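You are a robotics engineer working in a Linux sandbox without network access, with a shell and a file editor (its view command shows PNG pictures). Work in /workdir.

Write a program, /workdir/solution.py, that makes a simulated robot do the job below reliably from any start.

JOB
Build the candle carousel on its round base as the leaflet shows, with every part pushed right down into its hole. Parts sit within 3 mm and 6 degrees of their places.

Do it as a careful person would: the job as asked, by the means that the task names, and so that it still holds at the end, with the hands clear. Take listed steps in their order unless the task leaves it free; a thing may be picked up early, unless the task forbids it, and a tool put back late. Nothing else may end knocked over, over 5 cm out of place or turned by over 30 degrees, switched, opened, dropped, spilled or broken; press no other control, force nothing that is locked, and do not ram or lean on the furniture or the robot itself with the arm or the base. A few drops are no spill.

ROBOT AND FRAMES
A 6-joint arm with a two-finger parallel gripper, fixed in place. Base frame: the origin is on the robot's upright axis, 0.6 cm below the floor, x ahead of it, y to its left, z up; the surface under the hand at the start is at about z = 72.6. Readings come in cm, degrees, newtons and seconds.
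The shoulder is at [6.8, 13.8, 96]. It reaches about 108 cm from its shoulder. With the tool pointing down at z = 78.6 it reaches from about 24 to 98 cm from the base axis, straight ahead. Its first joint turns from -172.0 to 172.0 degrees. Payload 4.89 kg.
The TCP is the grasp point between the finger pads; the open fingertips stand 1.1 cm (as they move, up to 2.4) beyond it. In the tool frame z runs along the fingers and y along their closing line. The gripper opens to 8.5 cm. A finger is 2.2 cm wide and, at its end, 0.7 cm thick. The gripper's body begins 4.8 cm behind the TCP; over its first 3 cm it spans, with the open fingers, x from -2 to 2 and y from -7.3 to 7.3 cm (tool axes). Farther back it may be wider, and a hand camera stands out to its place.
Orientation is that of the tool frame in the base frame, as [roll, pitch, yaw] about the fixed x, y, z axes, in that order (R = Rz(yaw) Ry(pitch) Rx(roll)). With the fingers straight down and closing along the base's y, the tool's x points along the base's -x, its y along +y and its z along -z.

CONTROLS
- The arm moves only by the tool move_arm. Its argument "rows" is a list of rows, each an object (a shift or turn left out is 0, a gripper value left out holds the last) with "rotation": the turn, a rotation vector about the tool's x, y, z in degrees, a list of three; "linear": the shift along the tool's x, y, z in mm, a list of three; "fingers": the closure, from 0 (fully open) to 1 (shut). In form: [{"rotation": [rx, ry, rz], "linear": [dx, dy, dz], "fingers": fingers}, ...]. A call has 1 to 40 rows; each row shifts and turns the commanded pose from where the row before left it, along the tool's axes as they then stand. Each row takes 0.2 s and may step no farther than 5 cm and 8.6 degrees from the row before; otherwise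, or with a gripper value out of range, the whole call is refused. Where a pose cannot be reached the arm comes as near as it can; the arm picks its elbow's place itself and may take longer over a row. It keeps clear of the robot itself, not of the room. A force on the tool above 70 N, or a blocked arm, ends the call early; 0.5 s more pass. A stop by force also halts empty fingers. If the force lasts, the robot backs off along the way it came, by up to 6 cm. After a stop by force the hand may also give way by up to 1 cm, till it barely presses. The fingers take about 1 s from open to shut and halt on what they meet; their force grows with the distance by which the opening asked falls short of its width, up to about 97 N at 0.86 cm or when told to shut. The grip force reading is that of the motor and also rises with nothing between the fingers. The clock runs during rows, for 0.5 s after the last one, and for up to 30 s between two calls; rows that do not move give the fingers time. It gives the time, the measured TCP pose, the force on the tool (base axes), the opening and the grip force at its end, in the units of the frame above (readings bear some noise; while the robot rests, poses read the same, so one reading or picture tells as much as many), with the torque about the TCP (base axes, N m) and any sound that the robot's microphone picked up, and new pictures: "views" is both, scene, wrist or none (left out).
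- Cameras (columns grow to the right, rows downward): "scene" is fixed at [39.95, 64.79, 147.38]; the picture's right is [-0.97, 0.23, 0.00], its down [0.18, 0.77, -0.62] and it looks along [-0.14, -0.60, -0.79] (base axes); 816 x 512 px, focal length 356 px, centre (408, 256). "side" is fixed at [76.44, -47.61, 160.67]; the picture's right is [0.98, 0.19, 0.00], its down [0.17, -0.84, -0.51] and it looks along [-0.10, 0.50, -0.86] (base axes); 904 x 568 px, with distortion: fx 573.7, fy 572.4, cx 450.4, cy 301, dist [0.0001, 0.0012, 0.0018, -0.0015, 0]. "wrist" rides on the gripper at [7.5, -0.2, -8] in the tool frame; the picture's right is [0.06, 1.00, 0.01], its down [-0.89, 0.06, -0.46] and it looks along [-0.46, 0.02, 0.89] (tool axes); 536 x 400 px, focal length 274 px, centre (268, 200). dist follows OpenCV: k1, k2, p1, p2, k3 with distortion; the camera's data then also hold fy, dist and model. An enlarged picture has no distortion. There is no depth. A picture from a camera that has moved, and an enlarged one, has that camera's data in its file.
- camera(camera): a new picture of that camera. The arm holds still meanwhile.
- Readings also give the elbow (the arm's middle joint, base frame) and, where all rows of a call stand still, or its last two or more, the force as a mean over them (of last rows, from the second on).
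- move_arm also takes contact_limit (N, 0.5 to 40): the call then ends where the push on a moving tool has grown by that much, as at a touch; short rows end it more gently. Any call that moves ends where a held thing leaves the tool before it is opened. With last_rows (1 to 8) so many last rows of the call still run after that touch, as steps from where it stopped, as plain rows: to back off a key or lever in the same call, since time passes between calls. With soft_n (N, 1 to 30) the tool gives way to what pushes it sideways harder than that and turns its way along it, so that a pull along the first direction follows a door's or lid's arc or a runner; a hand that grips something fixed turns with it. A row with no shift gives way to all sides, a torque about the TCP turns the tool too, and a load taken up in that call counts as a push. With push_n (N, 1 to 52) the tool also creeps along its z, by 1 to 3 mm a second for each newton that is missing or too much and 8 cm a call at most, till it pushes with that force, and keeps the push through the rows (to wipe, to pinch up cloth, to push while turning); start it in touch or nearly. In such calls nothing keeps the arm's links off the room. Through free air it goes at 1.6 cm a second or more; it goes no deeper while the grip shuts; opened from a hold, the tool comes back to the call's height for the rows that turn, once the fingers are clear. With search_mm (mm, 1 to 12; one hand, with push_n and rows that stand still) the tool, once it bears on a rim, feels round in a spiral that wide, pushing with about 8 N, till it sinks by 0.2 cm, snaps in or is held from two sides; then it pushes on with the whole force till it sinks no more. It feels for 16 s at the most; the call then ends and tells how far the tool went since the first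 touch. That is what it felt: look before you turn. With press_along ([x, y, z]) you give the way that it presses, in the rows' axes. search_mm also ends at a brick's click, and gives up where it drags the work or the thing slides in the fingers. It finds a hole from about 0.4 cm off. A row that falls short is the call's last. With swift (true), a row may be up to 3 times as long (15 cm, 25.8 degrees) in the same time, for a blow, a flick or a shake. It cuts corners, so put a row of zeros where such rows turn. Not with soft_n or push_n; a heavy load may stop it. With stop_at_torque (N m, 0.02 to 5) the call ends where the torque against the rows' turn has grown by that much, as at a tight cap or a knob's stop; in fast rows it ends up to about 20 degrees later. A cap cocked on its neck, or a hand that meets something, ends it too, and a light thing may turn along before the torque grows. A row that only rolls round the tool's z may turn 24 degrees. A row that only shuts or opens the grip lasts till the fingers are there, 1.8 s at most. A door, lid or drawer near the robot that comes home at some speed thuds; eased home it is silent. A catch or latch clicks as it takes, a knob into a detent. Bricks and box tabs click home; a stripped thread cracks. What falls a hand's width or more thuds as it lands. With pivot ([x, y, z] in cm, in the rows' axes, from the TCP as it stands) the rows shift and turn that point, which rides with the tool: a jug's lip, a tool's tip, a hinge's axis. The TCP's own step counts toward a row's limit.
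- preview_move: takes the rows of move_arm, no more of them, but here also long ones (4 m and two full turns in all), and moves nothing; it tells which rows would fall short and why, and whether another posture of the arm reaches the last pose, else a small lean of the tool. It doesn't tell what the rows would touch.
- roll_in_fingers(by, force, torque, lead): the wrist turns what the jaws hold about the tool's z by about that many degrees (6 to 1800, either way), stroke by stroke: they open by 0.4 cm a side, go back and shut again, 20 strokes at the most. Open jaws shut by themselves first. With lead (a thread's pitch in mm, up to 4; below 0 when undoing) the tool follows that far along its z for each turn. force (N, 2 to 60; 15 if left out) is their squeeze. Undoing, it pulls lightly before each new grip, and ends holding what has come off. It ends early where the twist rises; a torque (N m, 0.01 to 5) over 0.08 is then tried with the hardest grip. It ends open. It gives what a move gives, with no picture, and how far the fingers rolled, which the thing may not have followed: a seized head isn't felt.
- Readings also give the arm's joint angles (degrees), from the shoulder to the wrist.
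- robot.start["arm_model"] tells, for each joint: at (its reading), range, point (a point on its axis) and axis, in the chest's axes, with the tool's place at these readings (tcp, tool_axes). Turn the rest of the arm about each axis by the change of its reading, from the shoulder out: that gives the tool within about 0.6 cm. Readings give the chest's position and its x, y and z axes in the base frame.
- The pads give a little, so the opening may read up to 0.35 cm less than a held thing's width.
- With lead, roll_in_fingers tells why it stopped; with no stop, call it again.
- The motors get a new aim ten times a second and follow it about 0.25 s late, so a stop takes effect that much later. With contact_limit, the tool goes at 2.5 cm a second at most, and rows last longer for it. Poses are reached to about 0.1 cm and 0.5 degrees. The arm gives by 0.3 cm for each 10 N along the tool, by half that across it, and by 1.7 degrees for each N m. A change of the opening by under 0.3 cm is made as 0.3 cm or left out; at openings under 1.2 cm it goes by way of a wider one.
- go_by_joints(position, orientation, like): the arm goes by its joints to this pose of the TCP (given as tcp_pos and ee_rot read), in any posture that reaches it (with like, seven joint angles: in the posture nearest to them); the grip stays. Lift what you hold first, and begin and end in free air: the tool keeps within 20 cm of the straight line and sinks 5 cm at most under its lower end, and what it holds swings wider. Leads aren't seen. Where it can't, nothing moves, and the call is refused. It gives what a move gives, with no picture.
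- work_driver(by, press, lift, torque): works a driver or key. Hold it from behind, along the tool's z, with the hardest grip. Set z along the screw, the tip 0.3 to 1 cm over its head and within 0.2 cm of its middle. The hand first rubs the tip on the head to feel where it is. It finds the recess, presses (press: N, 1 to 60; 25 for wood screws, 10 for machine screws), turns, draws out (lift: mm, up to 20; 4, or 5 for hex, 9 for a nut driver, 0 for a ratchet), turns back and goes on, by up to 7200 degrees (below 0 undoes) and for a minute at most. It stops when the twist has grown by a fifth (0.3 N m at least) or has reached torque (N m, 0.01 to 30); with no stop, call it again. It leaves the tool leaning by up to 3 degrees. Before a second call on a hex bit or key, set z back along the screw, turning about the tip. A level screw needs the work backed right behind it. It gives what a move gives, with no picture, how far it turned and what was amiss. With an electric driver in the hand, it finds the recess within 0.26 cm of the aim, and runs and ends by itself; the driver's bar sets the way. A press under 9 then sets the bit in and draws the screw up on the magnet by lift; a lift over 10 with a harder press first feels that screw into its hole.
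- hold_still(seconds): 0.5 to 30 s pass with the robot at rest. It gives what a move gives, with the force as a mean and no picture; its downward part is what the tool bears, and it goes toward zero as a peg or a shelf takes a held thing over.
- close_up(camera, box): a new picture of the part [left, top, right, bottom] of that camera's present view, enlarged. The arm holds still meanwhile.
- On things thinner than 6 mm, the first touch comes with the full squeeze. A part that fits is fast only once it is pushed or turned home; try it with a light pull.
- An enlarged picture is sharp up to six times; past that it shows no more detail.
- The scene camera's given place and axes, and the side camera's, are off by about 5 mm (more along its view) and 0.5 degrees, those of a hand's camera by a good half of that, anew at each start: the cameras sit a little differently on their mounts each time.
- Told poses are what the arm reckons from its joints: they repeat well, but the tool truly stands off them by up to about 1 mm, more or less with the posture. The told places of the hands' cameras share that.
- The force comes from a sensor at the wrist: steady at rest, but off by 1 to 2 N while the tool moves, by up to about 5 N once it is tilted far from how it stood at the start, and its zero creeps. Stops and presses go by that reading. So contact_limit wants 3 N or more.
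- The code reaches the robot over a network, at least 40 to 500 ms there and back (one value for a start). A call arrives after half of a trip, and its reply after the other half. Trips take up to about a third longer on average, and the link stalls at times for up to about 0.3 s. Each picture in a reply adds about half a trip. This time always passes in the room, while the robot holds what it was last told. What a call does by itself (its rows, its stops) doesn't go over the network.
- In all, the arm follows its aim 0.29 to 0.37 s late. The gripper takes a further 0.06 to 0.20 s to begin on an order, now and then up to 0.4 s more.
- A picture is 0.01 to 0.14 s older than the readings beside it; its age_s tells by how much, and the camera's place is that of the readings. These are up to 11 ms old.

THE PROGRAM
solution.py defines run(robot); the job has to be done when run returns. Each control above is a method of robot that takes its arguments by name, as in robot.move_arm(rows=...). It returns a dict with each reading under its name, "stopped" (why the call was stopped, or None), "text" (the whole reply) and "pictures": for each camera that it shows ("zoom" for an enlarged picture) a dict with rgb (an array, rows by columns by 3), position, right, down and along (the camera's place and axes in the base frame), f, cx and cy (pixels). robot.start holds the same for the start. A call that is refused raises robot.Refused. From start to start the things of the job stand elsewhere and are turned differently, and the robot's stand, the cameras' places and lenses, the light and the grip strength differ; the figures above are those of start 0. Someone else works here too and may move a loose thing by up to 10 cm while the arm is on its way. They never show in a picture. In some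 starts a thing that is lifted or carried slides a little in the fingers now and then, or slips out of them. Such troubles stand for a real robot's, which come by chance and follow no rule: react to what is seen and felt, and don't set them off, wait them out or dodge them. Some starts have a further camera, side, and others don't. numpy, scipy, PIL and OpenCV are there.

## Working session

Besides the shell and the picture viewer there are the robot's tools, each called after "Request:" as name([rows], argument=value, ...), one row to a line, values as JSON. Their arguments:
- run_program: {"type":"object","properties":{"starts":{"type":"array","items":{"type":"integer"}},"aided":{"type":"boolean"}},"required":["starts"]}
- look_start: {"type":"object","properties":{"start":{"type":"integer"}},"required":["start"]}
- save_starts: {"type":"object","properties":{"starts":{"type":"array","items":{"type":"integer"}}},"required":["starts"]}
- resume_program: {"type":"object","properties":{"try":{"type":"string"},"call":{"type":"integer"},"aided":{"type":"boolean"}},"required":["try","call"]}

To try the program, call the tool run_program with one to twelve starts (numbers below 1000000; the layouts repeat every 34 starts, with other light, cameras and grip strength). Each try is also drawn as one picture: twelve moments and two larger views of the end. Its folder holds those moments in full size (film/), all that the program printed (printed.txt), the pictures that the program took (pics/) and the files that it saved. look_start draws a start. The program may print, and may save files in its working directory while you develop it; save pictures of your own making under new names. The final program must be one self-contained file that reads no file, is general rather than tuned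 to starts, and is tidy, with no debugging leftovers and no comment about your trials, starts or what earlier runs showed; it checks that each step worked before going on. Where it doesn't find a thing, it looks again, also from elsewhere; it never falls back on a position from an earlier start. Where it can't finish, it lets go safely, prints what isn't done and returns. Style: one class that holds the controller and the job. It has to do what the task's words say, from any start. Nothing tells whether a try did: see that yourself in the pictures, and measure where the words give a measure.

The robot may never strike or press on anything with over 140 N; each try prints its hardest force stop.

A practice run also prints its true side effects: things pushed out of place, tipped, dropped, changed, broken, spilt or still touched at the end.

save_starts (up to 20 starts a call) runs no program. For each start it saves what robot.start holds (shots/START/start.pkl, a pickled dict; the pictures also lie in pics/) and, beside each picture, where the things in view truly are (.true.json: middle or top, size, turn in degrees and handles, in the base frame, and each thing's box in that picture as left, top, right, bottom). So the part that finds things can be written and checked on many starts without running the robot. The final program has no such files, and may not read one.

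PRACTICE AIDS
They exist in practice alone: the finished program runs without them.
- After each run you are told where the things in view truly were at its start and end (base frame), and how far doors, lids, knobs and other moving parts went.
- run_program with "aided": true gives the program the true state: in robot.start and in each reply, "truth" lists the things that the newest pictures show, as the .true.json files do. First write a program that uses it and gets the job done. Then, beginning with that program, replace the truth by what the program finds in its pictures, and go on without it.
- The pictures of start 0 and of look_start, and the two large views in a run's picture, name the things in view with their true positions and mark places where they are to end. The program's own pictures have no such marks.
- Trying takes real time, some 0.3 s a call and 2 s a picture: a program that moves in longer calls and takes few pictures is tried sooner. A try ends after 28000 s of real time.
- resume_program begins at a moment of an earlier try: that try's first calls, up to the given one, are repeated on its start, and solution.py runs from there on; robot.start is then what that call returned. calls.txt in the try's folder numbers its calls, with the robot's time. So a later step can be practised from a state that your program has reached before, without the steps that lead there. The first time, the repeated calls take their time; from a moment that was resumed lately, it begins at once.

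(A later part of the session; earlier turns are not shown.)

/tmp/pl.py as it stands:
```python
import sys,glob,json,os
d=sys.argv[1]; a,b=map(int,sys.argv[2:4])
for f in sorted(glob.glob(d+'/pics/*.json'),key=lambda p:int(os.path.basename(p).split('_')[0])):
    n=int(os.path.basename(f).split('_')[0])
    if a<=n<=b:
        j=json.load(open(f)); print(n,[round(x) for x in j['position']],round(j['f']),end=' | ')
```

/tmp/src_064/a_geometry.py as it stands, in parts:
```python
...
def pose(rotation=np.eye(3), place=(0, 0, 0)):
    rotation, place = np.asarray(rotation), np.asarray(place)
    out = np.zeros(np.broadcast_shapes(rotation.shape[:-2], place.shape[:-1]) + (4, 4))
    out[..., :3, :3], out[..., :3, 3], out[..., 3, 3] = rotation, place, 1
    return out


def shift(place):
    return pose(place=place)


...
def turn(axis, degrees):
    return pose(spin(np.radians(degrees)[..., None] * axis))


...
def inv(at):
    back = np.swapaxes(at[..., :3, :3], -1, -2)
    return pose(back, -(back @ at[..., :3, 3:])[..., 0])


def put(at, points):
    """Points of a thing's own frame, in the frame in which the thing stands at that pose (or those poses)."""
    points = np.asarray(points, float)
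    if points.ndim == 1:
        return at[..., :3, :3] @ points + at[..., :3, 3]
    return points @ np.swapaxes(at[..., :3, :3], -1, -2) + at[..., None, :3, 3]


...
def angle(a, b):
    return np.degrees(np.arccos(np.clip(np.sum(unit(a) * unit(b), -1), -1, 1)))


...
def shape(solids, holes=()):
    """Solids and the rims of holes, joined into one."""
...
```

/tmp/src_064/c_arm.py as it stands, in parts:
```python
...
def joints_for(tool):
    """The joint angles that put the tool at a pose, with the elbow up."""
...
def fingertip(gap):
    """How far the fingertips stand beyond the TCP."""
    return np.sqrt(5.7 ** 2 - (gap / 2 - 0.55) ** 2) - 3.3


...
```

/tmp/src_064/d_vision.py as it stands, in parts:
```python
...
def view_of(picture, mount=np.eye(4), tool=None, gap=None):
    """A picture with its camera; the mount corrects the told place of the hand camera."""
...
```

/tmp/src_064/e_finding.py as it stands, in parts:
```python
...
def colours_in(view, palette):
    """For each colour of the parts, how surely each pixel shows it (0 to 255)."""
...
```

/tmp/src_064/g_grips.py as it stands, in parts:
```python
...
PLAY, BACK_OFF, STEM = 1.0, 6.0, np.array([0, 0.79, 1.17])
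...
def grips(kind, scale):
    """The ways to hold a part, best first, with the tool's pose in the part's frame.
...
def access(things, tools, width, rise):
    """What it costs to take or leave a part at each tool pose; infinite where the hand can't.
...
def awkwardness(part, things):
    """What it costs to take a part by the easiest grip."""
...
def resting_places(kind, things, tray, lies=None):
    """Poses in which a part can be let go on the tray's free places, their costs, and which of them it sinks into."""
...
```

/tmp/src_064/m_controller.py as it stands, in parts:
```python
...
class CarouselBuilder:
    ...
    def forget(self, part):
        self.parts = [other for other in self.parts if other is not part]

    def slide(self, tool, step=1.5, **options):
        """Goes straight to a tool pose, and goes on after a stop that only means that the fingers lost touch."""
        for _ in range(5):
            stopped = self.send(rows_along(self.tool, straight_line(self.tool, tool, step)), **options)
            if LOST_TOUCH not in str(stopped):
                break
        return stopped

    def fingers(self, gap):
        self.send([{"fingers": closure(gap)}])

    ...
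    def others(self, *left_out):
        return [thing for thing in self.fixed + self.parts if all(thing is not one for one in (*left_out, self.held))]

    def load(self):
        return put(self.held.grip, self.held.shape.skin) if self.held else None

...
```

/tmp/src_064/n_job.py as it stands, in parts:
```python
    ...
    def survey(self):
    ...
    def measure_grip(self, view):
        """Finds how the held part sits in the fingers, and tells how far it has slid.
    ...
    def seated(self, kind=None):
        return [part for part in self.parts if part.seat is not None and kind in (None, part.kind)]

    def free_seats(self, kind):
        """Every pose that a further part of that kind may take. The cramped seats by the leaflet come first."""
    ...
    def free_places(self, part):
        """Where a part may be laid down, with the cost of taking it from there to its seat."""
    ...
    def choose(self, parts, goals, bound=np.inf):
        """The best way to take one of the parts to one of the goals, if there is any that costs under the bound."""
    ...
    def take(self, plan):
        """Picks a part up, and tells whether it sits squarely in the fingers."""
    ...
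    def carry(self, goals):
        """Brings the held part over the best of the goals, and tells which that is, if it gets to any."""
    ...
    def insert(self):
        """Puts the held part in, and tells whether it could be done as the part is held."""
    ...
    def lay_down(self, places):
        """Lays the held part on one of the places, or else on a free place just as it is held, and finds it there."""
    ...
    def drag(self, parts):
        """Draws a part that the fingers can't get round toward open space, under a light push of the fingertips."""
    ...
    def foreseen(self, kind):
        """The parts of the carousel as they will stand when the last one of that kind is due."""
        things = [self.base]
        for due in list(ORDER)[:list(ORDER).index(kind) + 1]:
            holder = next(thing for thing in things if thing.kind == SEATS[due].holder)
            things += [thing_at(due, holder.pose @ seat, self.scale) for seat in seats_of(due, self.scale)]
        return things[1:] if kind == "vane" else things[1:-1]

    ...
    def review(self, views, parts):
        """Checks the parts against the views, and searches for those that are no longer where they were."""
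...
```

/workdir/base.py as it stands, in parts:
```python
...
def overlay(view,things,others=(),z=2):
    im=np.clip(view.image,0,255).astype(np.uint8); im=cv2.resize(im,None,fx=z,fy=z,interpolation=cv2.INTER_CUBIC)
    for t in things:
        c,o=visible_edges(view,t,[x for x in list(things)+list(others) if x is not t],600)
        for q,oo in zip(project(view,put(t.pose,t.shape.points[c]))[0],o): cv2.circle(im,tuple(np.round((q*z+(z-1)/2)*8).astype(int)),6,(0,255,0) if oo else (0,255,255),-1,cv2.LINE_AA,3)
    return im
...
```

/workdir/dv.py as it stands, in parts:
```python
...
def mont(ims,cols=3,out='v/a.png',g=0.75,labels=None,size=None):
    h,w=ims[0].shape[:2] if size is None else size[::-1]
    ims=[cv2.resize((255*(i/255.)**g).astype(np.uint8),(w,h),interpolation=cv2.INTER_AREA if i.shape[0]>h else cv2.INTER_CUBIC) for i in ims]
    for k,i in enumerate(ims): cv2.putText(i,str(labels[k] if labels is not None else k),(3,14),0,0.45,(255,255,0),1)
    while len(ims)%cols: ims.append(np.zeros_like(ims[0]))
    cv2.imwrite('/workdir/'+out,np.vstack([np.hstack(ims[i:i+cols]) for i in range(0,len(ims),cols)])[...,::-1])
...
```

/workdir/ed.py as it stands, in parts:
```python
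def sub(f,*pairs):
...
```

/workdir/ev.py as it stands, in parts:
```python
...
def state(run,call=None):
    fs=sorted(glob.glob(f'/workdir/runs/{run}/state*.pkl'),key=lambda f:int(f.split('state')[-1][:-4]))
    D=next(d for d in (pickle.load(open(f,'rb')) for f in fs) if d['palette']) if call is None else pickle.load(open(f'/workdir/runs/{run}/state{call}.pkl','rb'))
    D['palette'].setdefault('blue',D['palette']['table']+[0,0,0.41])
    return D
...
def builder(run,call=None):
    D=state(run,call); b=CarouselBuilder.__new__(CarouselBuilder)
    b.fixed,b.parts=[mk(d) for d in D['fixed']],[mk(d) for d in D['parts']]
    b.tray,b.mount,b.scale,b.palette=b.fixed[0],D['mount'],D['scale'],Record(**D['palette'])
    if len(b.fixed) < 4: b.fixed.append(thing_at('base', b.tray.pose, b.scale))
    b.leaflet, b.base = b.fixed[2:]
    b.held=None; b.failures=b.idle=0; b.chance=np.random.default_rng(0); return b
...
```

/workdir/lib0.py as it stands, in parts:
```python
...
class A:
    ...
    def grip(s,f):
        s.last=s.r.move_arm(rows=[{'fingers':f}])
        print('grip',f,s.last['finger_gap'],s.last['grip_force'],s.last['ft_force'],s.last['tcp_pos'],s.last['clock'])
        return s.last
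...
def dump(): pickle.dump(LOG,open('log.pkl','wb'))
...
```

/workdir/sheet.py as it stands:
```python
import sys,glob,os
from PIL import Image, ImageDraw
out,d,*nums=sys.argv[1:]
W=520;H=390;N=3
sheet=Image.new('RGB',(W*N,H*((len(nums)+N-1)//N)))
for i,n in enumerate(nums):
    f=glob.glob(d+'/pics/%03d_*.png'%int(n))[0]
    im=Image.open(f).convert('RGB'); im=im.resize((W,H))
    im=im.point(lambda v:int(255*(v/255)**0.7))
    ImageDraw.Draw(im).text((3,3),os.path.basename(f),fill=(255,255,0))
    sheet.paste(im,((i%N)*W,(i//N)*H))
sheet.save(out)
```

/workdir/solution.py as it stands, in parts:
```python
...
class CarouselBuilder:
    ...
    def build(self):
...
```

```bash
cd /workdir && cat > fin.py <<'E'
# offline state for runs of the final build
from ev import *
import json
def fview(run,n,mount=np.eye(4),lens=None,gap=3.0,pal=None):
    f=glob.glob(f'/workdir/runs/{run}/pics/{n:03d}_[wz]*.png')[0]
    p=json.load(open(f[:-3]+'json')); p['rgb']=cv2.imread(f)[...,::-1].copy()
    tool=None if lens is None else view_of(p).eye@inv(lens)
    v=view_of(p,mount,tool,gap); v.raw=p; v.n=n
    if pal is not None: v.colours=colours_in(v,pal)
    return v
def nums(run): return sorted({int(os.path.basename(f).split('_')[0]) for f in glob.glob(f'/workdir/runs/{run}/pics/*.png')})
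def fsurvey(run):
    n=run.split('start')[1]; S=pickle.load(open(f'/workdir/shots/{n}/start.pkl','rb'))
    it=iter(nums(run)[2:])
    class B(CarouselBuilder):
        def send(s,*a,**k): pass
        def look(s,*a,**k): return s.picture()
        def picture(s,points=None): return fview(run,next(it),s.mount,s.lens,3.0,s.palette)
    R=Record(start=S,camera=lambda camera:{'pictures':{'wrist':fview(run,1).raw}})
    b=B(R); b.survey()
    th=lambda t:dict(kind=t.kind,pose=t.pose,scale=t.shape.scale,seat=t.seat)
    pickle.dump(dict(fixed=[th(t) for t in b.fixed],parts=[th(t) for t in b.parts],mount=b.mount,scale=b.scale,palette=vars(b.palette),lens=b.lens),open(f'/workdir/runs/{run}/state77.pkl','wb'))
    return b
def fsave(b,run,call):
    th=lambda t:dict(kind=t.kind,pose=t.pose,scale=t.shape.scale,seat=t.seat)
    pickle.dump(dict(fixed=[th(t) for t in b.fixed],parts=[th(t) for t in b.parts],mount=b.mount,scale=b.scale,palette=vars(b.palette),lens=state(run)['lens']),open(f'/workdir/runs/{run}/state{call}.pkl','wb'))
E
cat > /tmp/q.py <<'E'
import sys; sys.path.insert(0,'/workdir')
from fin import *
run='064_start8085'
b=fsurvey(run); print(len(b.parts),b.scale,(inv(b.tray.pose)@b.leaflet.pose)[:3,3])
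V=lambda n,gap=3:fview(run,n,b.mount,b.lens,gap,b.palette)
b.parts=[p for p in b.parts if p.kind=='vane']+b.foreseen('vane')[:-6]
vs=[V(n,5.7) for n in (547,550,553,556)]
b.parts=[p for p in b.parts if p.kind!='tree']
b.review(vs,[p for p in b.parts if p.kind!='vane'])
print([(p.kind,p.seat is not None,round(p.proud,2)) for p in b.parts])
fsave(b,run,504)
E
time python3 /tmp/q.py
```

```text
20 0.9982465929103024 [22.555  2.951 -0.87 ]
[('vane', False, np.float64(-20.66)), ('vane', False, np.float64(-21.62)), ('vane', False, np.float64(-21.36)), ('vane', False, np.float64(-19.54)), ('vane', False, np.float64(-20.9)), ('vane', False, np.float64(-21.5)), ('turntable', True, np.float64(0.02)), ('pillar', True, np.float64(0.06)), ('pillar', True, np.float64(0.05)), ('pillar', True, np.float64(0.04)), ('pillar', True, np.float64(0.06)), ('cross', True, np.float64(0.04)), ('candle', True, np.float64(0.09)), ('candle', True, np.float64(0.12)), ('candle', True, np.float64(0.06)), ('candle', True, np.float64(0.11)), ('hub', True, np.float64(-0.03)), ('tree', True, np.float64(-0.01)), ('tree', True, np.float64(0.01)), ('tree', True, np.float64(-0.01))]
real	1m5.662s
user	1m13.824s
sys	0m0.702s
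```

```bash
cd /workdir && cat > /tmp/q.py <<'E'
import sys; sys.path.insert(0,'/workdir')
from fin import *
import base
run='064_start8085'
b=builder(run,504); b.lens=state(run)['lens']
V=lambda n,gap=3:fview(run,n,b.mount,b.lens,gap,b.palette)
b.tool=V(556).tool; b.gap=5.7
v=V(560,2.3)
part=min((p for p in b.parts if p.kind=='vane'),key=lambda p:np.linalg.norm(p.pose[:3,3]-v.tool[:3,3]))
plan=b.plan([part]); print(plan.cost,plan.grip.skew,plan.grip.width,plan.aside,inv(v.tool@shift(6*Z))@plan.tool, inv(plan.grip.square.tool))
part.grip=inv(plan.grip.square.tool); b.held=part; b.gap=0.77
def L(tag,view,things,**k): print(tag,k,[round(t.merit,3) for t in things])
base.LOG=L
ims=[]
for n in (566,568,575,577):
    v=V(n,0.77); b.tool=v.tool; part.pose=b.tool@part.grip
    print(n,b.tool[:3,3],b.tool[:3,2],joints_for(b.tool))
    b.measure_grip(v); ims.append(overlay(v,[part],b.others(),2))
mont(ims,2,size=(804,600))
E
time python3 /tmp/q.py
```

```text
5.768402889254148 45.00000000000001 1.3834991928807538 0.0 [[ 1.    -0.001 -0.002 -0.075]
 [ 0.001  1.    -0.005 -0.033]
 [ 0.002  0.005  1.     0.133]
 [ 0.     0.     0.     1.   ]] [[-1.     0.    -0.     1.947]
 [ 0.     1.     0.    -0.   ]
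 [ 0.     0.    -1.     2.647]
 [ 0.     0.     0.     1.   ]]
566 [68.947 40.017 79.333] [-0.296 -0.134 -0.946] [22.322 56.136 55.127 92.329 90.685 76.292]
grip {'slid': True, 'support': array([0.447, 0.643]), 'move': array([0.021, 0.029, 0.465]), 'turn': array([-1.027,  3.984,  0.468])} [np.float64(0.696)]
568 [68.937 40.017 81.273] [-0.296 -0.134 -0.946] [22.325 55.018 54.287 90.361 90.687 76.287]
grip {'slid': False, 'support': array([0.634, 0.634]), 'move': array([0.   , 0.001, 0.   ]), 'turn': array([ 0.002, -0.004,  0.001])} [np.float64(0.832)]
575 [ 66.089  19.563 100.459] [-0.493  0.6   -0.63 ] [ -6.692  36.174  65.546  60.1    57.417 -35.943]
grip {'slid': False, 'support': array([0.326, 0.348]), 'move': array([-0.06 ,  0.014,  0.   ]), 'turn': array([ 0.305,  0.582, -0.01 ])} [np.float64(0.472)]
577 [65.86  19.486 99.245] [-0.48   0.606 -0.635] [ -6.92   35.618  68.258  63.001  57.069 -35.943]
grip {'slid': False, 'support': array([0.338, 0.338]), 'move': array([ 0.005, -0.003,  0.   ]), 'turn': array([-0.023, -0.005, -0.03 ])} [np.float64(0.489)]
real	0m5.766s
user	0m5.805s
sys	0m0.122s
```

View /workdir/v/a.png

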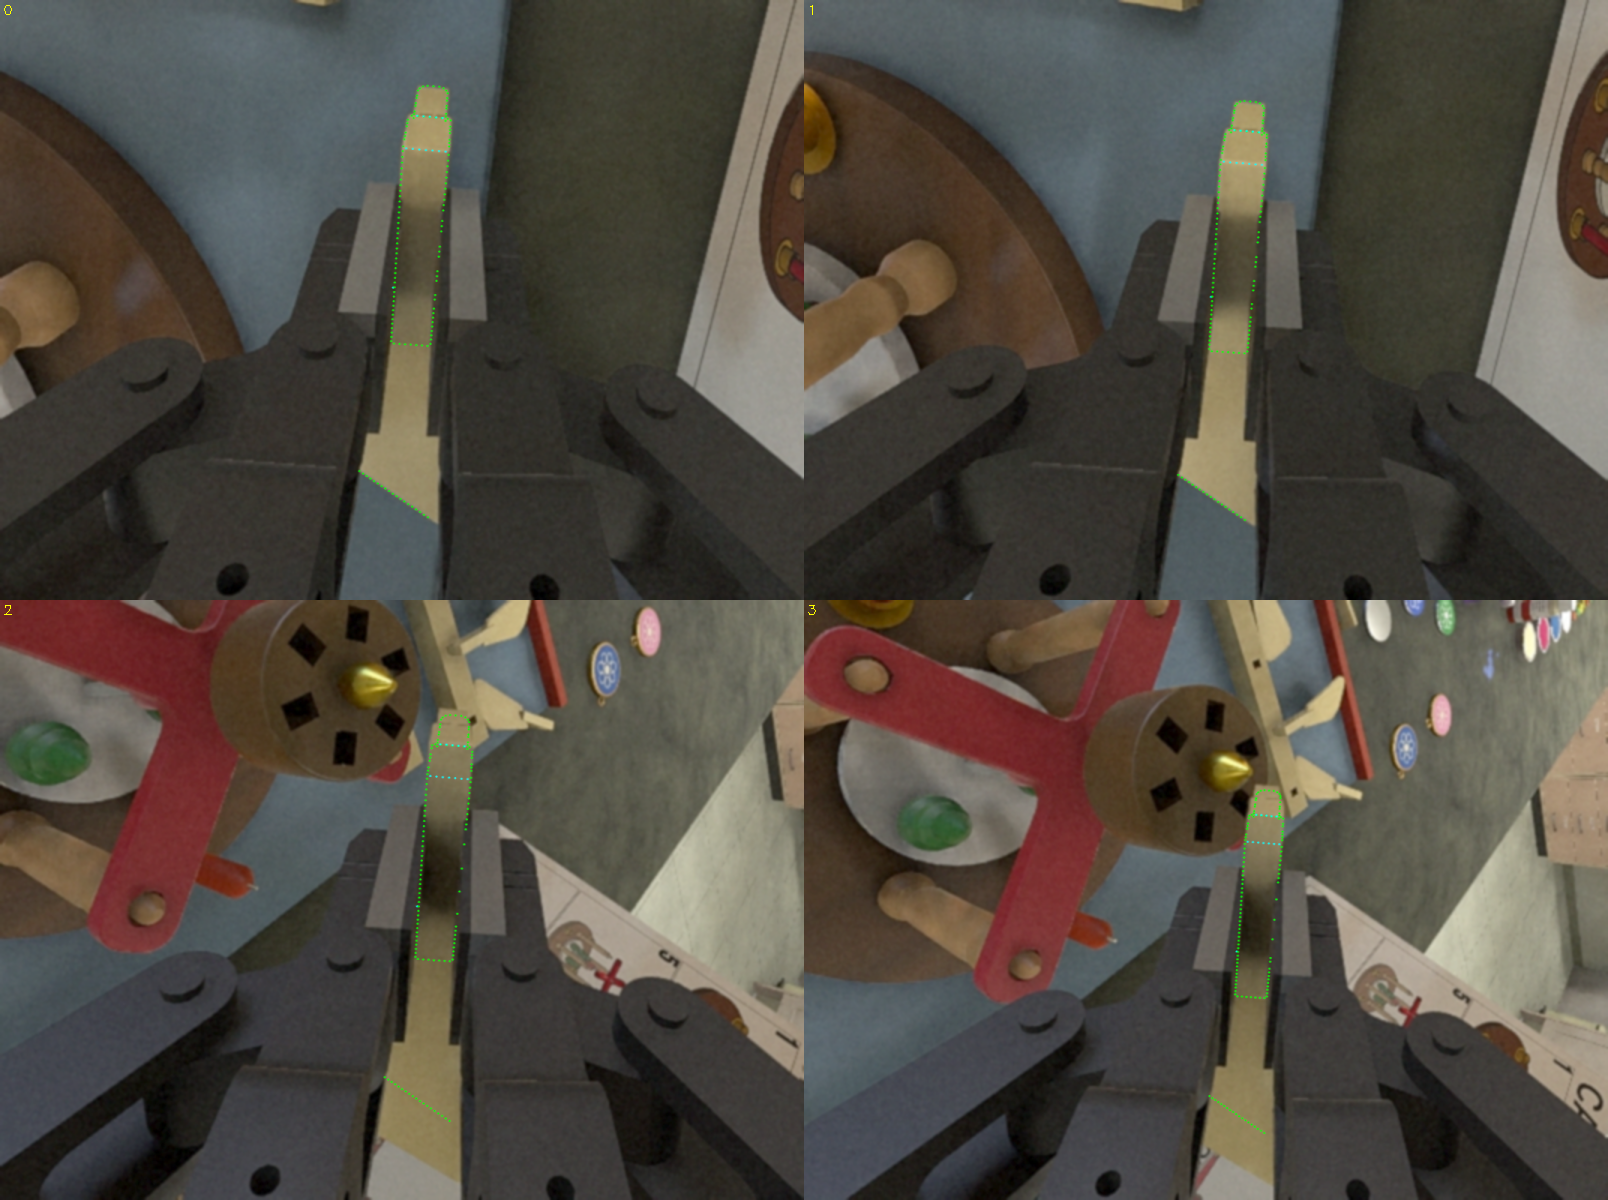

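```bash
cd /workdir && python3 /tmp/pl.py runs/064_start8085 740 1220 | tr '|' '\n' | awk '{printf "%s:%s ",$1,$5}'; python3 sheet.py v/a.png runs/064_start8085 651 654 743 746 $(python3 /tmp/pl.py runs/064_start8085 755 1220 | tr '|' '\n' | awk '$5>385&&$5<392{print $1}' | awk 'NR%16==1' | head -5)
```

```text
743:388 746:388 749:388 752:388 763:389 766:387 769:387 772:388 783:388 786:388 789:388 792:388 802:389 805:388 809:388 812:388 822:387 825:387 828:388 831:389 842:388 845:388 848:388 851:388 862:387 865:388 868:388 871:388 881:388 884:388 887:388 890:388 901:389 904:388 907:388 910:387 920:388 923:388 927:387 930:387 940:388 943:387 946:388 949:388 960:387 963:388 966:387 969:388 979:389 982:388 985:386 988:389 1000:388 1003:389 1006:388 1009:388 1019:388 1022:388 1025:388 1028:389 1039:388 1042:388 1045:388 1048:387 1058:389 1061:387 1064:388 1067:387 1078:388 1081:388 1084:388 1087:387 1097:388 1100:387 1103:388 1106:388 1117:389 1120:387 1123:388 1126:387 1129:402 1132:402 1135:345 1138:373 1141:373 1144:375 1147:373 1150:372 1153:374 1156:373 1159:374 1162:374 1165:321 1168:374 1171:374 1174:374 1177:372 1180:374 1183:374 1187:372 1190:373 1193:373 1196:373 1199:375 1202:373 1205:372 1208:428 1211:427 1214:428 1217:426 1220:494 : 
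```

View /workdir/v/a.png

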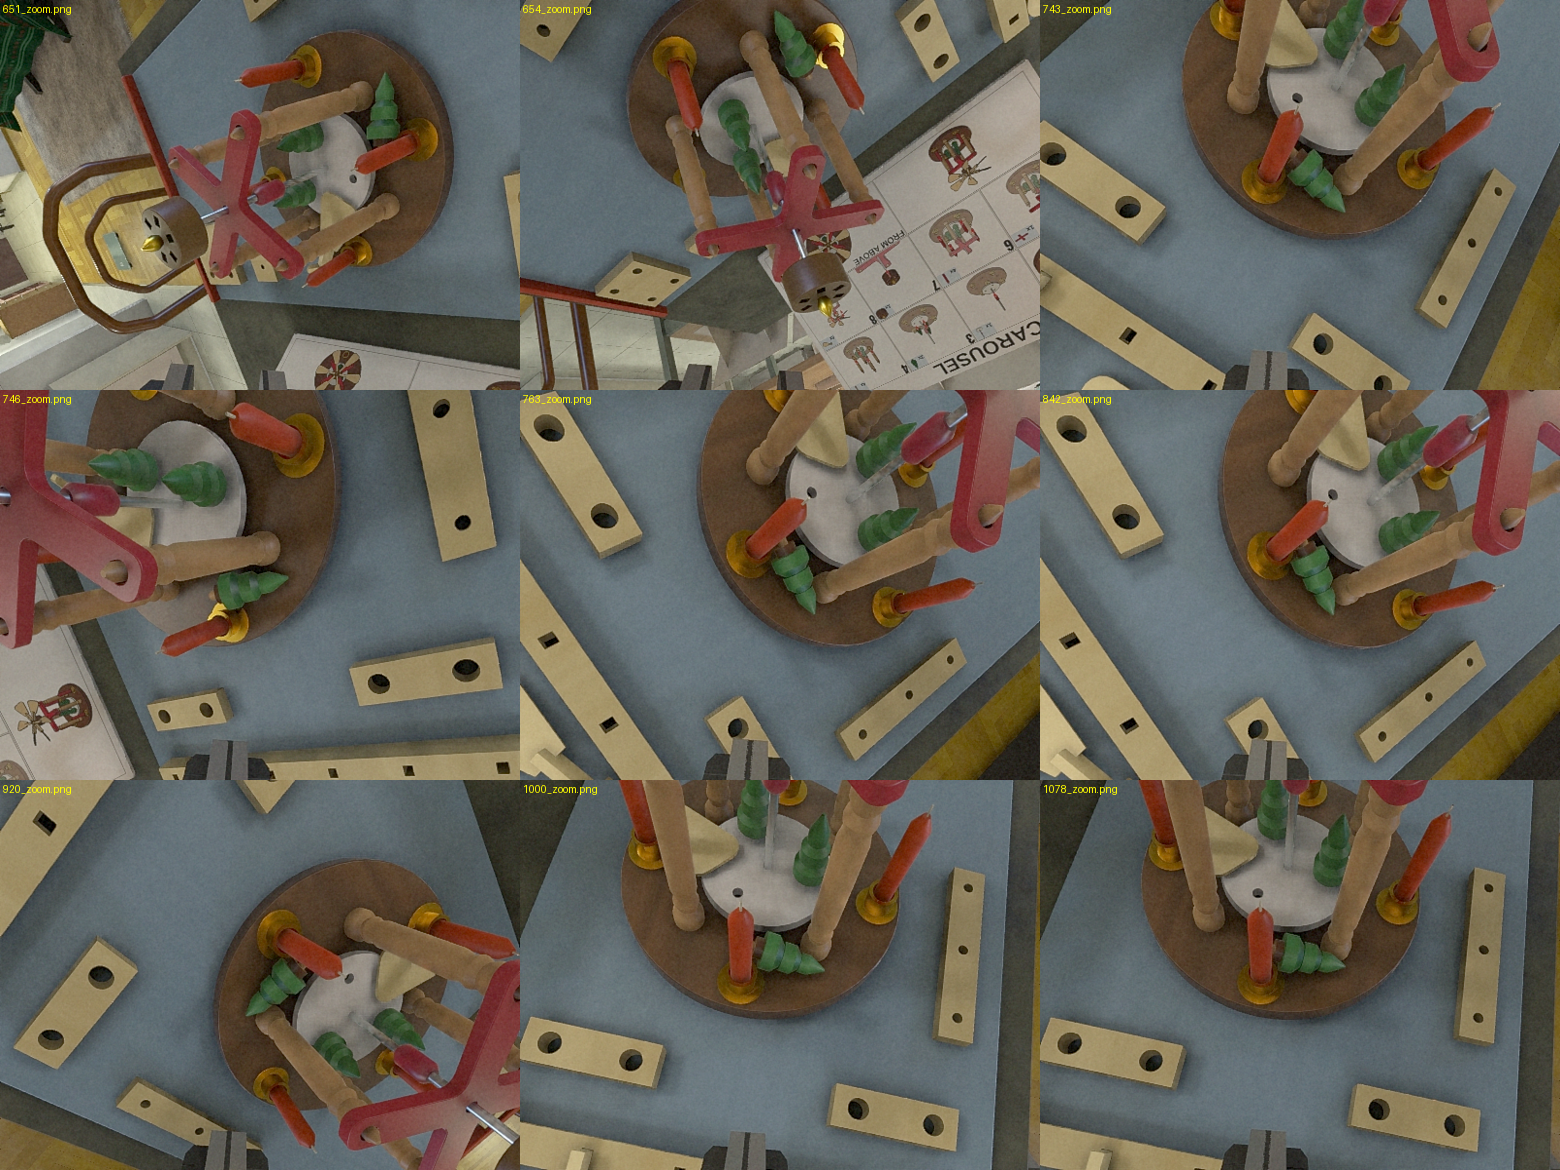

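```bash
cd /workdir && cat > /tmp/q.py <<'E'
import sys; sys.path.insert(0,'/workdir')
from fin import *
run='064_start8085'
b=builder(run,504); b.lens=state(run)['lens']
V=lambda n,gap=3:fview(run,n,b.mount,b.lens,gap,b.palette)
vs=[V(n,2.3) for n in nums(run) if 595<=n<=660]
b.failures=2
b.review(vs,b.parts)
print([(p.kind,put(inv(b.base.pose)@p.pose,p.shape.middle).round(1)) for p in b.parts if p.seat is None],len(b.parts))
fsave(b,run,604)
b.failures=0; b.tool=vs[-1].tool; b.gap=2.3
for part in [p for p in b.parts if p.seat is None and np.linalg.norm(put(inv(b.base.pose)@p.pose,p.shape.middle)[:2])<12]:
    allp=b.parts
    for out in [[]]+[[c] for c in b.seated('candle')]+[b.seated('candle')]:
        b.parts=[p for p in allp if all(p is not c for c in out)]; t0=time.time()
        a=awkwardness(part,b.others(part))
        p1=b.choose([part],resting_places(part.kind,b.others(part),b.tray)); p2=b.plan([part])
        print(part.kind,[c.seat[:2,3].round() for c in out],round(a,1),p1 and round(p1.cost,1),p2 and (round(p2.cost,1),p2.goals.seats is not None),round(time.time()-t0))
    b.parts=allp
E
time python3 /tmp/q.py
```

```text
[('vane', array([-3.7, 26.6,  0.8])), ('vane', array([-21.1,  26.7,   0.3])), ('vane', array([14.8, 28.7,  0.9])), ('vane', array([ 6.7, 27.4,  2.3])), ('vane', array([-3.7, 37.7,  0.7])), ('tree', array([-2.8,  7.2,  2.8])), ('vane', array([ 7. , -2. ,  2.6]))] 20
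tree [] 30.0 None None 12
tree [array([9., 0.])] 30.0 None None 13
tree [array([0., 9.])] 30.0 None None 13
tree [array([-9.,  0.])] 30.0 None None 13
tree [array([-0., -9.])] 30.0 None None 13
tree [array([9., 0.]), array([0., 9.]), array([-9.,  0.]), array([-0., -9.])] 30.0 None None 12
vane [] 4.9 6.2 (np.float64(7.5), True) 5
vane [array([9., 0.])] 4.9 6.2 (np.float64(7.5), True) 4
vane [array([0., 9.])] 4.9 6.2 (np.float64(7.5), True) 4
vane [array([-9.,  0.])] 4.9 6.2 (np.float64(7.5), True) 3
vane [array([-0., -9.])] 4.9 6.2 (np.float64(7.5), True) 3
vane [array([9., 0.]), array([0., 9.]), array([-9.,  0.]), array([-0., -9.])] 4.9 6.2 (np.float64(7.5), True) 3
real	3m24.247s
user	3m27.418s
sys	0m0.488s
```

```bash
cd /workdir && cat > /tmp/q.py <<'E'
import sys; sys.path.insert(0,'/workdir')
from fin import *
import base
run='064_start8085'
b=builder(run,604); b.lens=state(run)['lens']
part=next(p for p in b.parts if p.kind=='tree' and p.seat is None)
allp=[p for p in b.parts if p.kind!='vane']
for out in [[],b.seated('candle')]:
    b.parts=[p for p in allp if all(p is not c for c in out)]
    g=b.free_seats('tree')
    c=[(round(float(gr.cost+access(b.others(part),g.poses@gr.tool,gr.width,g.rise).min()),1),round(float(angle(gr.tool[:3,2],-Z)))) for gr in grips('tree',b.scale)]
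    print(sorted(c)[:5])
b.parts=allp
class Stop(Exception): pass
def L(tag,**k): print(tag,k); raise Stop
base.LOG=L
b.force=0
b.fingers=lambda g:None
def trav(t): b.tool=t; print('tool',(inv(b.base.pose)@t)[:3,2], put(inv(b.base.pose)@shift(-3*Z)@t,fingertip(0)*Z)); return True
b.travel=trav; b.slide=lambda *a,**k:None
print((inv(b.base.pose)@part.pose)[:3,2:])
for b.idle,b.failures in [(3,3),(5,3),(12,3),(14,3)]:
    try: b.drag([part])
    except Stop: pass
E
time python3 /tmp/q.py
```

```text
[(inf, 0), (inf, 0), (inf, 0), (inf, 0), (inf, 0)]
[(inf, 0), (inf, 0), (inf, 0), (inf, 0), (inf, 0)]
[[-0.96   0.176]
 [ 0.207  6.527]
 [-0.191  3.348]]
tool [ 0.306 -0.702 -0.643] [-2.792  7.146  4.096]
drag {'way': array([-2.414,  1.781,  0.   ]), 'cost': np.float64(-2.7350510181622214), 'off': array([0., 0., 3.]), 'force': 0}
tool [ 0.306 -0.702 -0.643] [-2.755  7.158  4.125]
drag {'way': array([-2.912,  0.722,  0.   ]), 'cost': np.float64(-2.7203073635296984), 'off': array([0., 0., 3.]), 'force': 0}
tool [ 0.306 -0.702 -0.643] [-2.792  7.146  4.096]
drag {'way': array([-2.912,  0.722,  0.   ]), 'cost': np.float64(-2.7066628733778866), 'off': array([0., 0., 3.]), 'force': 0}
tool [ 0.306 -0.702 -0.643] [-2.755  7.158  4.125]
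drag {'way': array([-2.414,  1.781,  0.   ]), 'cost': np.float64(-2.7180027689421333), 'off': array([0., 0., 3.]), 'force': 0}
real	0m4.128s
user	0m4.936s
sys	0m0.258s
```

```bash
cd /workdir && python3 - <<'E'
from ed import sub
sub('g','''            square = None if spot.square is None else Record(tool=square, width=np.abs(flat) @ STEM * scale)
            found += [Record(tool=turn(Z, azimuth) @ tool, square=square, skew=skew, width=width, cost=cost)
                      for azimuth in azimuths]''','''            square = Record(tool=square, width=np.abs(flat) @ STEM * scale, skew=angle(flat, Y))
            found += [Record(tool=turn(Z, azimuth) @ tool, square=None if spot.square is None else square, skew=skew,
                             width=width, cost=cost) for azimuth in azimuths]''')
sub('m','''            raise RuntimeError(f"the {part.kind} slipped out of the fingers")
''','''            raise RuntimeError(f"the {part.kind} slipped out of the fingers")
        self.note_squaring()

    def note_squaring(self):
        """A vane that is held by two edges of its stem may turn square at any time, which the opening tells."""
        part, square = self.held, self.held.square
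        if square and abs(self.gap - square.width) < 0.12:
            part.grip, part.width, part.skew, part.square = inv(square.tool), self.gap, square.skew, None
            part.pose = self.tool @ part.grip
''')
sub('n','''                self.held, self.weight = part, self.force
''','''                self.held, self.weight, part.skew, part.square = part, self.force, plan.grip.skew, plan.grip.square
''','''        squared = plan.grip.square and abs(self.gap - plan.grip.square.width) < 0.12
        part.grip = inv(plan.grip.square.tool) if squared else shift(plan.aside * Y) @ part.grip
''','''        part.grip = shift(plan.aside * Y) @ part.grip
        self.note_squaring()
''','''        return squared and plan.grip.skew < 50 or not plan.grip.skew
''','',
'''        """Picks a part up, and tells whether it sits squarely in the fingers."""''','''        """Picks a part up, and notes how it sits in the fingers."""''',
'''            index = self.carry(goals)
            if index is None:
                return False''','''            index = None if part.skew else self.carry(goals)
            if index is None:
                return False''',
'''        direct = plan and plan.goals.seats is not None
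        if not plan:
            self.drag(loose)
        elif not (self.take(plan) and (direct or plan.grip.skew) and self.insert()):
            self.lay_down(self.free_places(plan.part) if direct else plan.goals)
''','''        if not plan:
            self.drag(loose)
            return
        self.take(plan)
        direct = plan.goals.seats is not None
        if not ((direct or plan.grip.skew) and self.insert()):
            self.lay_down(self.free_places(plan.part) if direct else plan.goals)
''',
'''        self.slide(shift(-(0.15 + short) * Z) @ goals.poses[index] @ inv(part.grip), 0.25, contact_limit=3)''','''        self.slide(shift(-(goals.rise + short + 0.15) * Z) @ self.tool, 0.25, contact_limit=3)''',
'''            goals = Record(**{**vars(goals), "poses": shift(short * Z) @ goals.poses})
            index = self.carry(goals)
            if index is not None:
                break''','''            if self.carry(Record(**{**vars(goals), "poses": shift(short * Z) @ goals.poses})) is not None:
                break''')
E
grep -n "def angle" -A4 src/a_geometry.py; grep -E "^29[5-9] |^30[0-2] " runs/063_start8039/log.txt | cut -c1-200; python3 ev.py 063_start8039 296 298 300 302; cp v/a.png v/b.png; python3 /tmp/pl.py runs/064_start8075 640 1057 | tr '|' '\n' | awk '{printf "%s:%s%s ",$1,$4,$5}'
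```

```text
73:def angle(a, b):
74-    return np.degrees(np.arccos(np.clip(np.sum(unit(a) * unit(b), -1), -1, 1)))
75-
76-
77-def wrap(degrees):
295 c676 seated support=[0.71] off=[-0.00 0.01 0.08] turn=[2.78 3.30 0.02]
296 c680 before support=0.73 move=[0.02 0.02 0.00] tilt=10.53 cost=5.85 skew=45.00 grip=[1.84 -0.40 2.45] axis=[-0.00 0.71 -0.71]
297 c683 shut error=[-0.02 -0.04 -0.29] gap=-0.19 force=[0.15 -1.51 3.98] squeeze=21.70
298 c686 grip slid=False support=[0.09 0.24] move=[0.09 0.16 0.00] turn=[0.09 -0.55 2.06]
299 c687 TROUBLE what=the vane isn't seen in the fingers
300 c691 grip slid=False support=[0.07 0.21] move=[-0.06 0.18 0.00] turn=[-0.58 0.90 1.70]
301 c692 TROUBLE what=the vane isn't seen in the fingers
302 c710 laid parts=20 moved=1.22
641:106]430 645:106]431 648:105]431 651:106]430 655:90]781 660:87]625 663:106]628 665:105]440 675:108]636 678:107]431 681:107]430 684:107]431 687:106]429 691:91]531 696:89]450 700:109]450 702:108]369 713:112]512 717:90]558 723:87]473 729:105]472 737:108]404 740:115]403 743:109]353 746:109]376 749:109]375 752:113]375 755:109]374 758:109]375 761:109]374 764:109]374 767:112]374 770:109]375 774:105]339 777:109]374 780:109]375 783:112]376 786:109]374 789:109]374 792:112]375 796:113]375 799:113]374 802:109]375 805:109]375 808:109]375 811:112]377 814:112]374 817:107]431 820:107]430 823:107]430 827:107]430 831:90]471 836:87]354 845:100]390 848:100]389 851:100]389 854:100]390 858:80]636 863:80]490 871:98]390 874:97]390 877:100]390 880:100]390 884:90]576 890:88]470 893:108]475 895:107]386 904:111]537 908:93]576 913:90]472 916:109]472 918:107]381 927:111]530 932:93]578 937:90]469 941:108]470 943:107]380 952:111]530 956:93]578 961:90]473 965:108]475 967:107]379 976:111]531 980:91]507 985:88]381 994:100]390 997:100]389 1000:100]390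 1003:100]390 1007:89]486 1012:86]374 1014:88]386 1018:108]373 1020:106]449 1042:111]514 1045:107]432 1048:107]430 1051:107]431 1054:107]429 1057:128]494 : 
```

View /workdir/v/b.png

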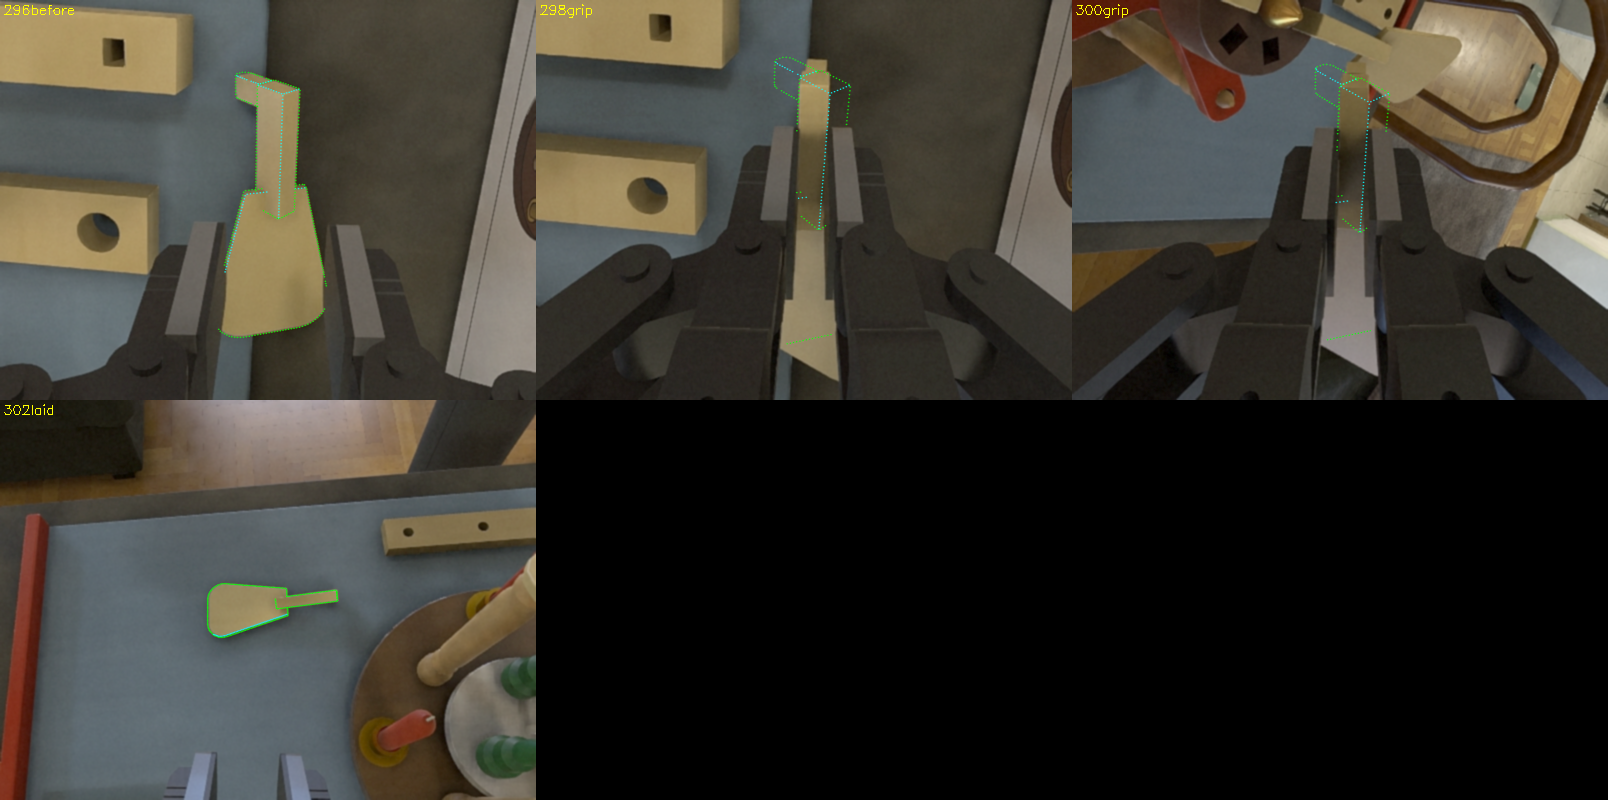

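```bash
cd /workdir && python3 - <<'E'
from ed import sub
sub('m',('''        self.note_squaring()

    def note_squaring(self):''','''    def forget('''),'\n',
'''        if self.held:
            self.held.pose = self.tool @ self.held.grip
        return reply.get("stopped")
''','''        if self.held:
            self.note_held(self.held)
        return reply.get("stopped")

    def note_held(self, part):
        """A part goes with the tool. A vane held by two edges may turn square at any time, which the opening tells."""
        if part.square and abs(self.gap - part.square.width) < 0.12:
            part.grip, part.width, part.skew, part.square = inv(part.square.tool), self.gap, part.square.skew, None
        part.pose = self.tool @ part.grip
''')
sub('n','self.note_squaring()','self.note_held(part)')
E
sed -n 26,62p src/m_controller.py; ./mk.sh runs/064_start8085/state504.pkl; cat >> solution.py <<'E'
def EXP(b):
    b.ready = True; b.build()
E
```

```text
    # ------------------------------------------------------------ moving

    def note(self, reply):
        """Takes the readings from a reply, and tells why the call was stopped, if it was."""
        self.tool = pose(Rotation.from_euler("xyz", reply["ee_rot"], degrees=True).as_matrix(), reply["tcp_pos"])
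        self.gap, self.force = reply["finger_gap"], np.array(reply.get("mean force", reply["ft_force"]), float)
        if self.held:
            self.note_held(self.held)
        return reply.get("stopped")

    def note_held(self, part):
        """A part goes with the tool. A vane held by two edges may turn square at any time, which the opening tells."""
        if part.square and abs(self.gap - part.square.width) < 0.12:
            part.grip, part.width, part.skew, part.square = inv(part.square.tool), self.gap, part.square.skew, None
        part.pose = self.tool @ part.grip

    def send(self, rows, **options):
        for first in range(0, len(rows), 40):
            stopped = self.note(self.robot.move_arm(rows=rows[first:first + 40], **options))
            if self.held and (self.gap < self.held.pinch - 0.1 or LOST_TOUCH in str(stopped)):
                self.check_hold()
            if stopped:
                return stopped
        return None

    def check_hold(self):
        """Shuts the fingers, in case they have lost the part."""
        self.note(self.robot.move_arm(rows=[{"fingers": 1.0}] + [STILL] * 4))
        self.held.pinch = self.gap
        if self.gap < 0.1:
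            part, self.held = self.held, None
            self.forget(part)
            raise RuntimeError(f"the {part.kind} slipped out of the fingers")

    def forget(self, part):
        self.parts = [other for other in self.parts if other is not part]
```

Request:
resume_program(try="064_start8085", call=503, aided=true)

```text
start 8085: the program ran to its end; ended at 1991 s after 437 calls; force stops 1, the hardest at 86 N; side effects: none; picture: runs/066_start8085/film.png
truly, at the start (base frame, cm): carousel turntable middle [80.2, 13.1, 83.8], turned -14.0 degrees; small turned tree middle [51.9, 33.8, 76.5], turned -58.0 degrees; small turned tree middle [53.7, 5.9, 76.5], turned 32.0 degrees; small turned tree middle [44.8, 5.8, 75.6], turned 67.0 degrees; turned pillar middle [81.2, 2.9, 81.8], turned 110.0 degrees; turned pillar middle [86.3, 6.6, 81.8], turned -146.0 degrees; turned pillar middle [84.5, -1.5, 81.8], turned -1.0 degrees; turned pillar middle [89.5, 2.2, 81.8], turned -122.0 degrees; carousel cross middle [66.9, -8.1, 74.0], turned 38.0 degrees; thin candle middle [39.5, 24.6, 77.5], turned 179.0 degrees; thin candle middle [43.9, 27.9, 77.5], turned -11.0 degrees; thin candle middle [56.8, 37.4, 77.5], turned 29.0 degrees; thin candle middle [62.6, 38.2, 77.5], turned -47.0 degrees; vane hub middle [34.3, 23.0, 75.6], turned -75.0 degrees; wooden vane middle [28.7, 29.7, 73.7], turned 91.0 degrees; wooden vane middle [42.7, 40.0, 74.2], turned 50.0 degrees
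truly, at the end (base frame, cm): carousel turntable middle [61.5, 20.8, 84.4], turned -54.0 degrees; small turned tree middle [61.2, 24.0, 78.8], turned -98.0 degrees; small turned tree middle [64.5, 19.5, 78.8], turned 51.0 degrees; small turned tree middle [59.0, 19.0, 78.8], turned -122.0 degrees; turned pillar middle [68.2, 19.8, 81.8], turned 109.0 degrees; turned pillar middle [54.8, 21.9, 81.8], turned -133.0 degrees; turned pillar middle [62.6, 27.5, 81.8], turned 158.0 degrees; turned pillar middle [60.6, 14.2, 81.8], turned -82.0 degrees; carousel cross middle [61.5, 20.9, 88.6], turned 81.0 degrees; thin candle middle [66.9, 13.6, 79.3], turned 144.0 degrees; thin candle middle [54.3, 15.4, 79.3], turned -79.0 degrees; thin candle middle [56.3, 28.0, 79.3], turned 44.0 degrees; thin candle middle [68.8, 26.2, 79.3], turned -91.0 degrees; vane hub middle [61.6, 20.8, 94.7], turned -57.0 degrees; wooden vane middle [55.3, 20.5, 95.3], turned -177.0 degrees; wooden vane middle [65.0, 15.6, 95.2], turned -57.0 degrees
the fingers didn't get the vane
the fingers didn't get the vane
the fingers didn't get the vane
The carousel is built.
```

```bash
cd /workdir; ls runs | tail -3; python3 lg.py '06[56]*' | cut -c1-330; grep -E "before|shut|TROUBLE|stopped" runs/066_start8085/log.txt | cut -c1-260
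```

```text
064_start8090
064_start8091
066_start8085
# 066_start8085
vane0 c1 #1 t19 $5.8 skew45.00 SLID#3[0.12, -0.01, 0.59] d-0.28 d-0.24 d-0.26 d-1.46 p-0.31/7 s0.68
vane1 c39 #16 t9 $2.0 d-1.34 p-0.11/7 p-0.10/8 s0.65
vane2 c63 #28 t4 $2.3 d-1.36 p-0.11/6 p-0.13/7 s0.68
vane3 c87 #40 t32 $4.9 d-1.29 p-0.04/6 p-0.04/7 s0.66
vane4 c110 #52 t14 $7.6 skew45.00 53 c117 NOTE stopped=stopped in row 6: the force on the tool passed its limit at 86 N (the readings are from a 55 c119 TROUBLE what=the fingers didn't get the vane
vane4 c119 #77 SORT n18 
vane4 c185 #78 t34 $6.2 SLID#80[-0.03, 0.01, 0.15] d-0.22 d-0.16 d-0.22 d-1.33 p-0.10/7 p-0.12/8 s0.80
vane5 c220 #93 t14 $7.7 skew45.00 95 c229 TROUBLE what=the fingers didn't get the vane
vane5 c229 96 c278 PREVIEW text=would fall short: row 9, 10 (row 9: the arm would meet the robot's body; short by 0.7 cm  97 c279 PREVIEW text=would fall short: row 10, 11 (row 10: the arm would meet the robot's body; short by 1.3 c 98 c280 PREVIEW text=would fall short: row 11, 12 (row 11: the arm would meet the robot's body; s
vane5 c301 #124 t14 $8.8 skew45.00 126 c310 TROUBLE what=the fingers didn't get the vane
vane5 c310 #148 SORT n19 
vane5 c376 #149 t20 $10.5 skew45.00 150 c383 NOTE stopped=stopped in row 7: the held thing left the tool; the commanded pose is now the measured o d-1.19 p0.07/8 s0.80 #183 SORT n20 
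None20 c412 parts 20 real 2374 cpu 222 184 c413 NOTE top=0.90 down=0.01 p-0.02/13 #208 SORT n20 
None20 c434 parts 20 real 2475 cpu 241
None20 c437 parts 20 real 2486 cpu 241
1 c5 before support=0.65 move=[-0.03 -0.04 0.00] tilt=18.72 cost=5.77 skew=45.00 grip=[1.95 -0.42 2.47] axis=[-0.00 0.71 -0.71]
2 c8 shut error=[-0.03 -0.13 -0.40] gap=-0.29 force=[-0.84 -0.25 4.94] squeeze=44.50
16 c43 before support=0.52 move=[0.18 0.13 0.00] tilt=9.49 cost=2.02 skew=0.00 grip=[1.17 0.00 2.86] axis=[0.17 0.00 -0.98]
17 c46 shut error=[0.04 0.05 0.01] gap=0.01 force=[0.31 0.29 0.04] squeeze=58.20
28 c67 before support=0.74 move=[-0.00 0.02 0.00] tilt=3.64 cost=2.30 skew=0.00 grip=[1.30 0.00 2.90] axis=[-0.00 -0.00 -1.00]
29 c70 shut error=[0.04 -0.02 -0.05] gap=0.01 force=[0.59 0.33 -0.56] squeeze=57.70
40 c91 before support=0.67 move=[0.04 -0.02 0.00] tilt=31.55 cost=4.89 skew=0.00 grip=[1.94 0.00 2.23] axis=[-0.34 0.00 -0.94]
41 c94 shut error=[0.02 -0.01 -0.03] gap=0.01 force=[0.96 0.21 -0.02] squeeze=57.80
52 c114 before support=0.69 move=[0.01 0.03 0.00] tilt=14.06 cost=7.57 skew=45.00 grip=[1.95 -0.42 2.72] axis=[-0.00 0.71 -0.71]
53 c117 NOTE stopped=stopped in row 6: the force on the tool passed its limit at 86 N (the readings are from after the stop); the commanded pose is now the measured one
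54 c117 shut error=[-0.04 0.14 -0.68] gap=-1.32 force=[0.33 1.19 2.81] squeeze=1.40
55 c119 TROUBLE what=the fingers didn't get the vane
78 c189 before support=0.75 move=[-0.06 -0.10 0.00] tilt=33.83 cost=6.16 skew=0.00 grip=[-0.82 0.00 2.97] axis=[-0.50 0.00 -0.87]
79 c192 shut error=[-0.03 0.05 -0.05] gap=0.01 force=[0.11 0.01 -0.43] squeeze=58.20
93 c224 before support=0.78 move=[-0.03 -0.00 0.00] tilt=14.07 cost=7.65 skew=45.00 grip=[-1.95 0.42 2.72] axis=[0.00 -0.71 -0.71]
94 c227 shut error=[0.00 -0.04 -0.54] gap=-1.38 force=[-1.09 0.87 10.89] squeeze=29.00
95 c229 TROUBLE what=the fingers didn't get the vane
124 c305 before support=0.80 move=[0.01 0.00 0.00] tilt=14.24 cost=8.80 skew=45.00 grip=[-1.95 0.42 2.72] axis=[0.00 -0.71 -0.71]
125 c308 shut error=[0.06 -0.02 -0.60] gap=-1.38 force=[-0.89 1.13 12.30] squeeze=27.20
126 c310 TROUBLE what=the fingers didn't get the vane
149 c380 before support=0.78 move=[0.01 0.00 0.00] tilt=20.43 cost=10.53 skew=45.00 grip=[-1.97 0.42 2.03] axis=[0.24 -0.71 -0.66]
150 c383 NOTE stopped=stopped in row 7: the held thing left the tool; the commanded pose is now the measured one
151 c383 shut error=[0.05 0.05 -0.45] gap=-0.58 force=[0.38 0.06 1.25] squeeze=57.40
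```

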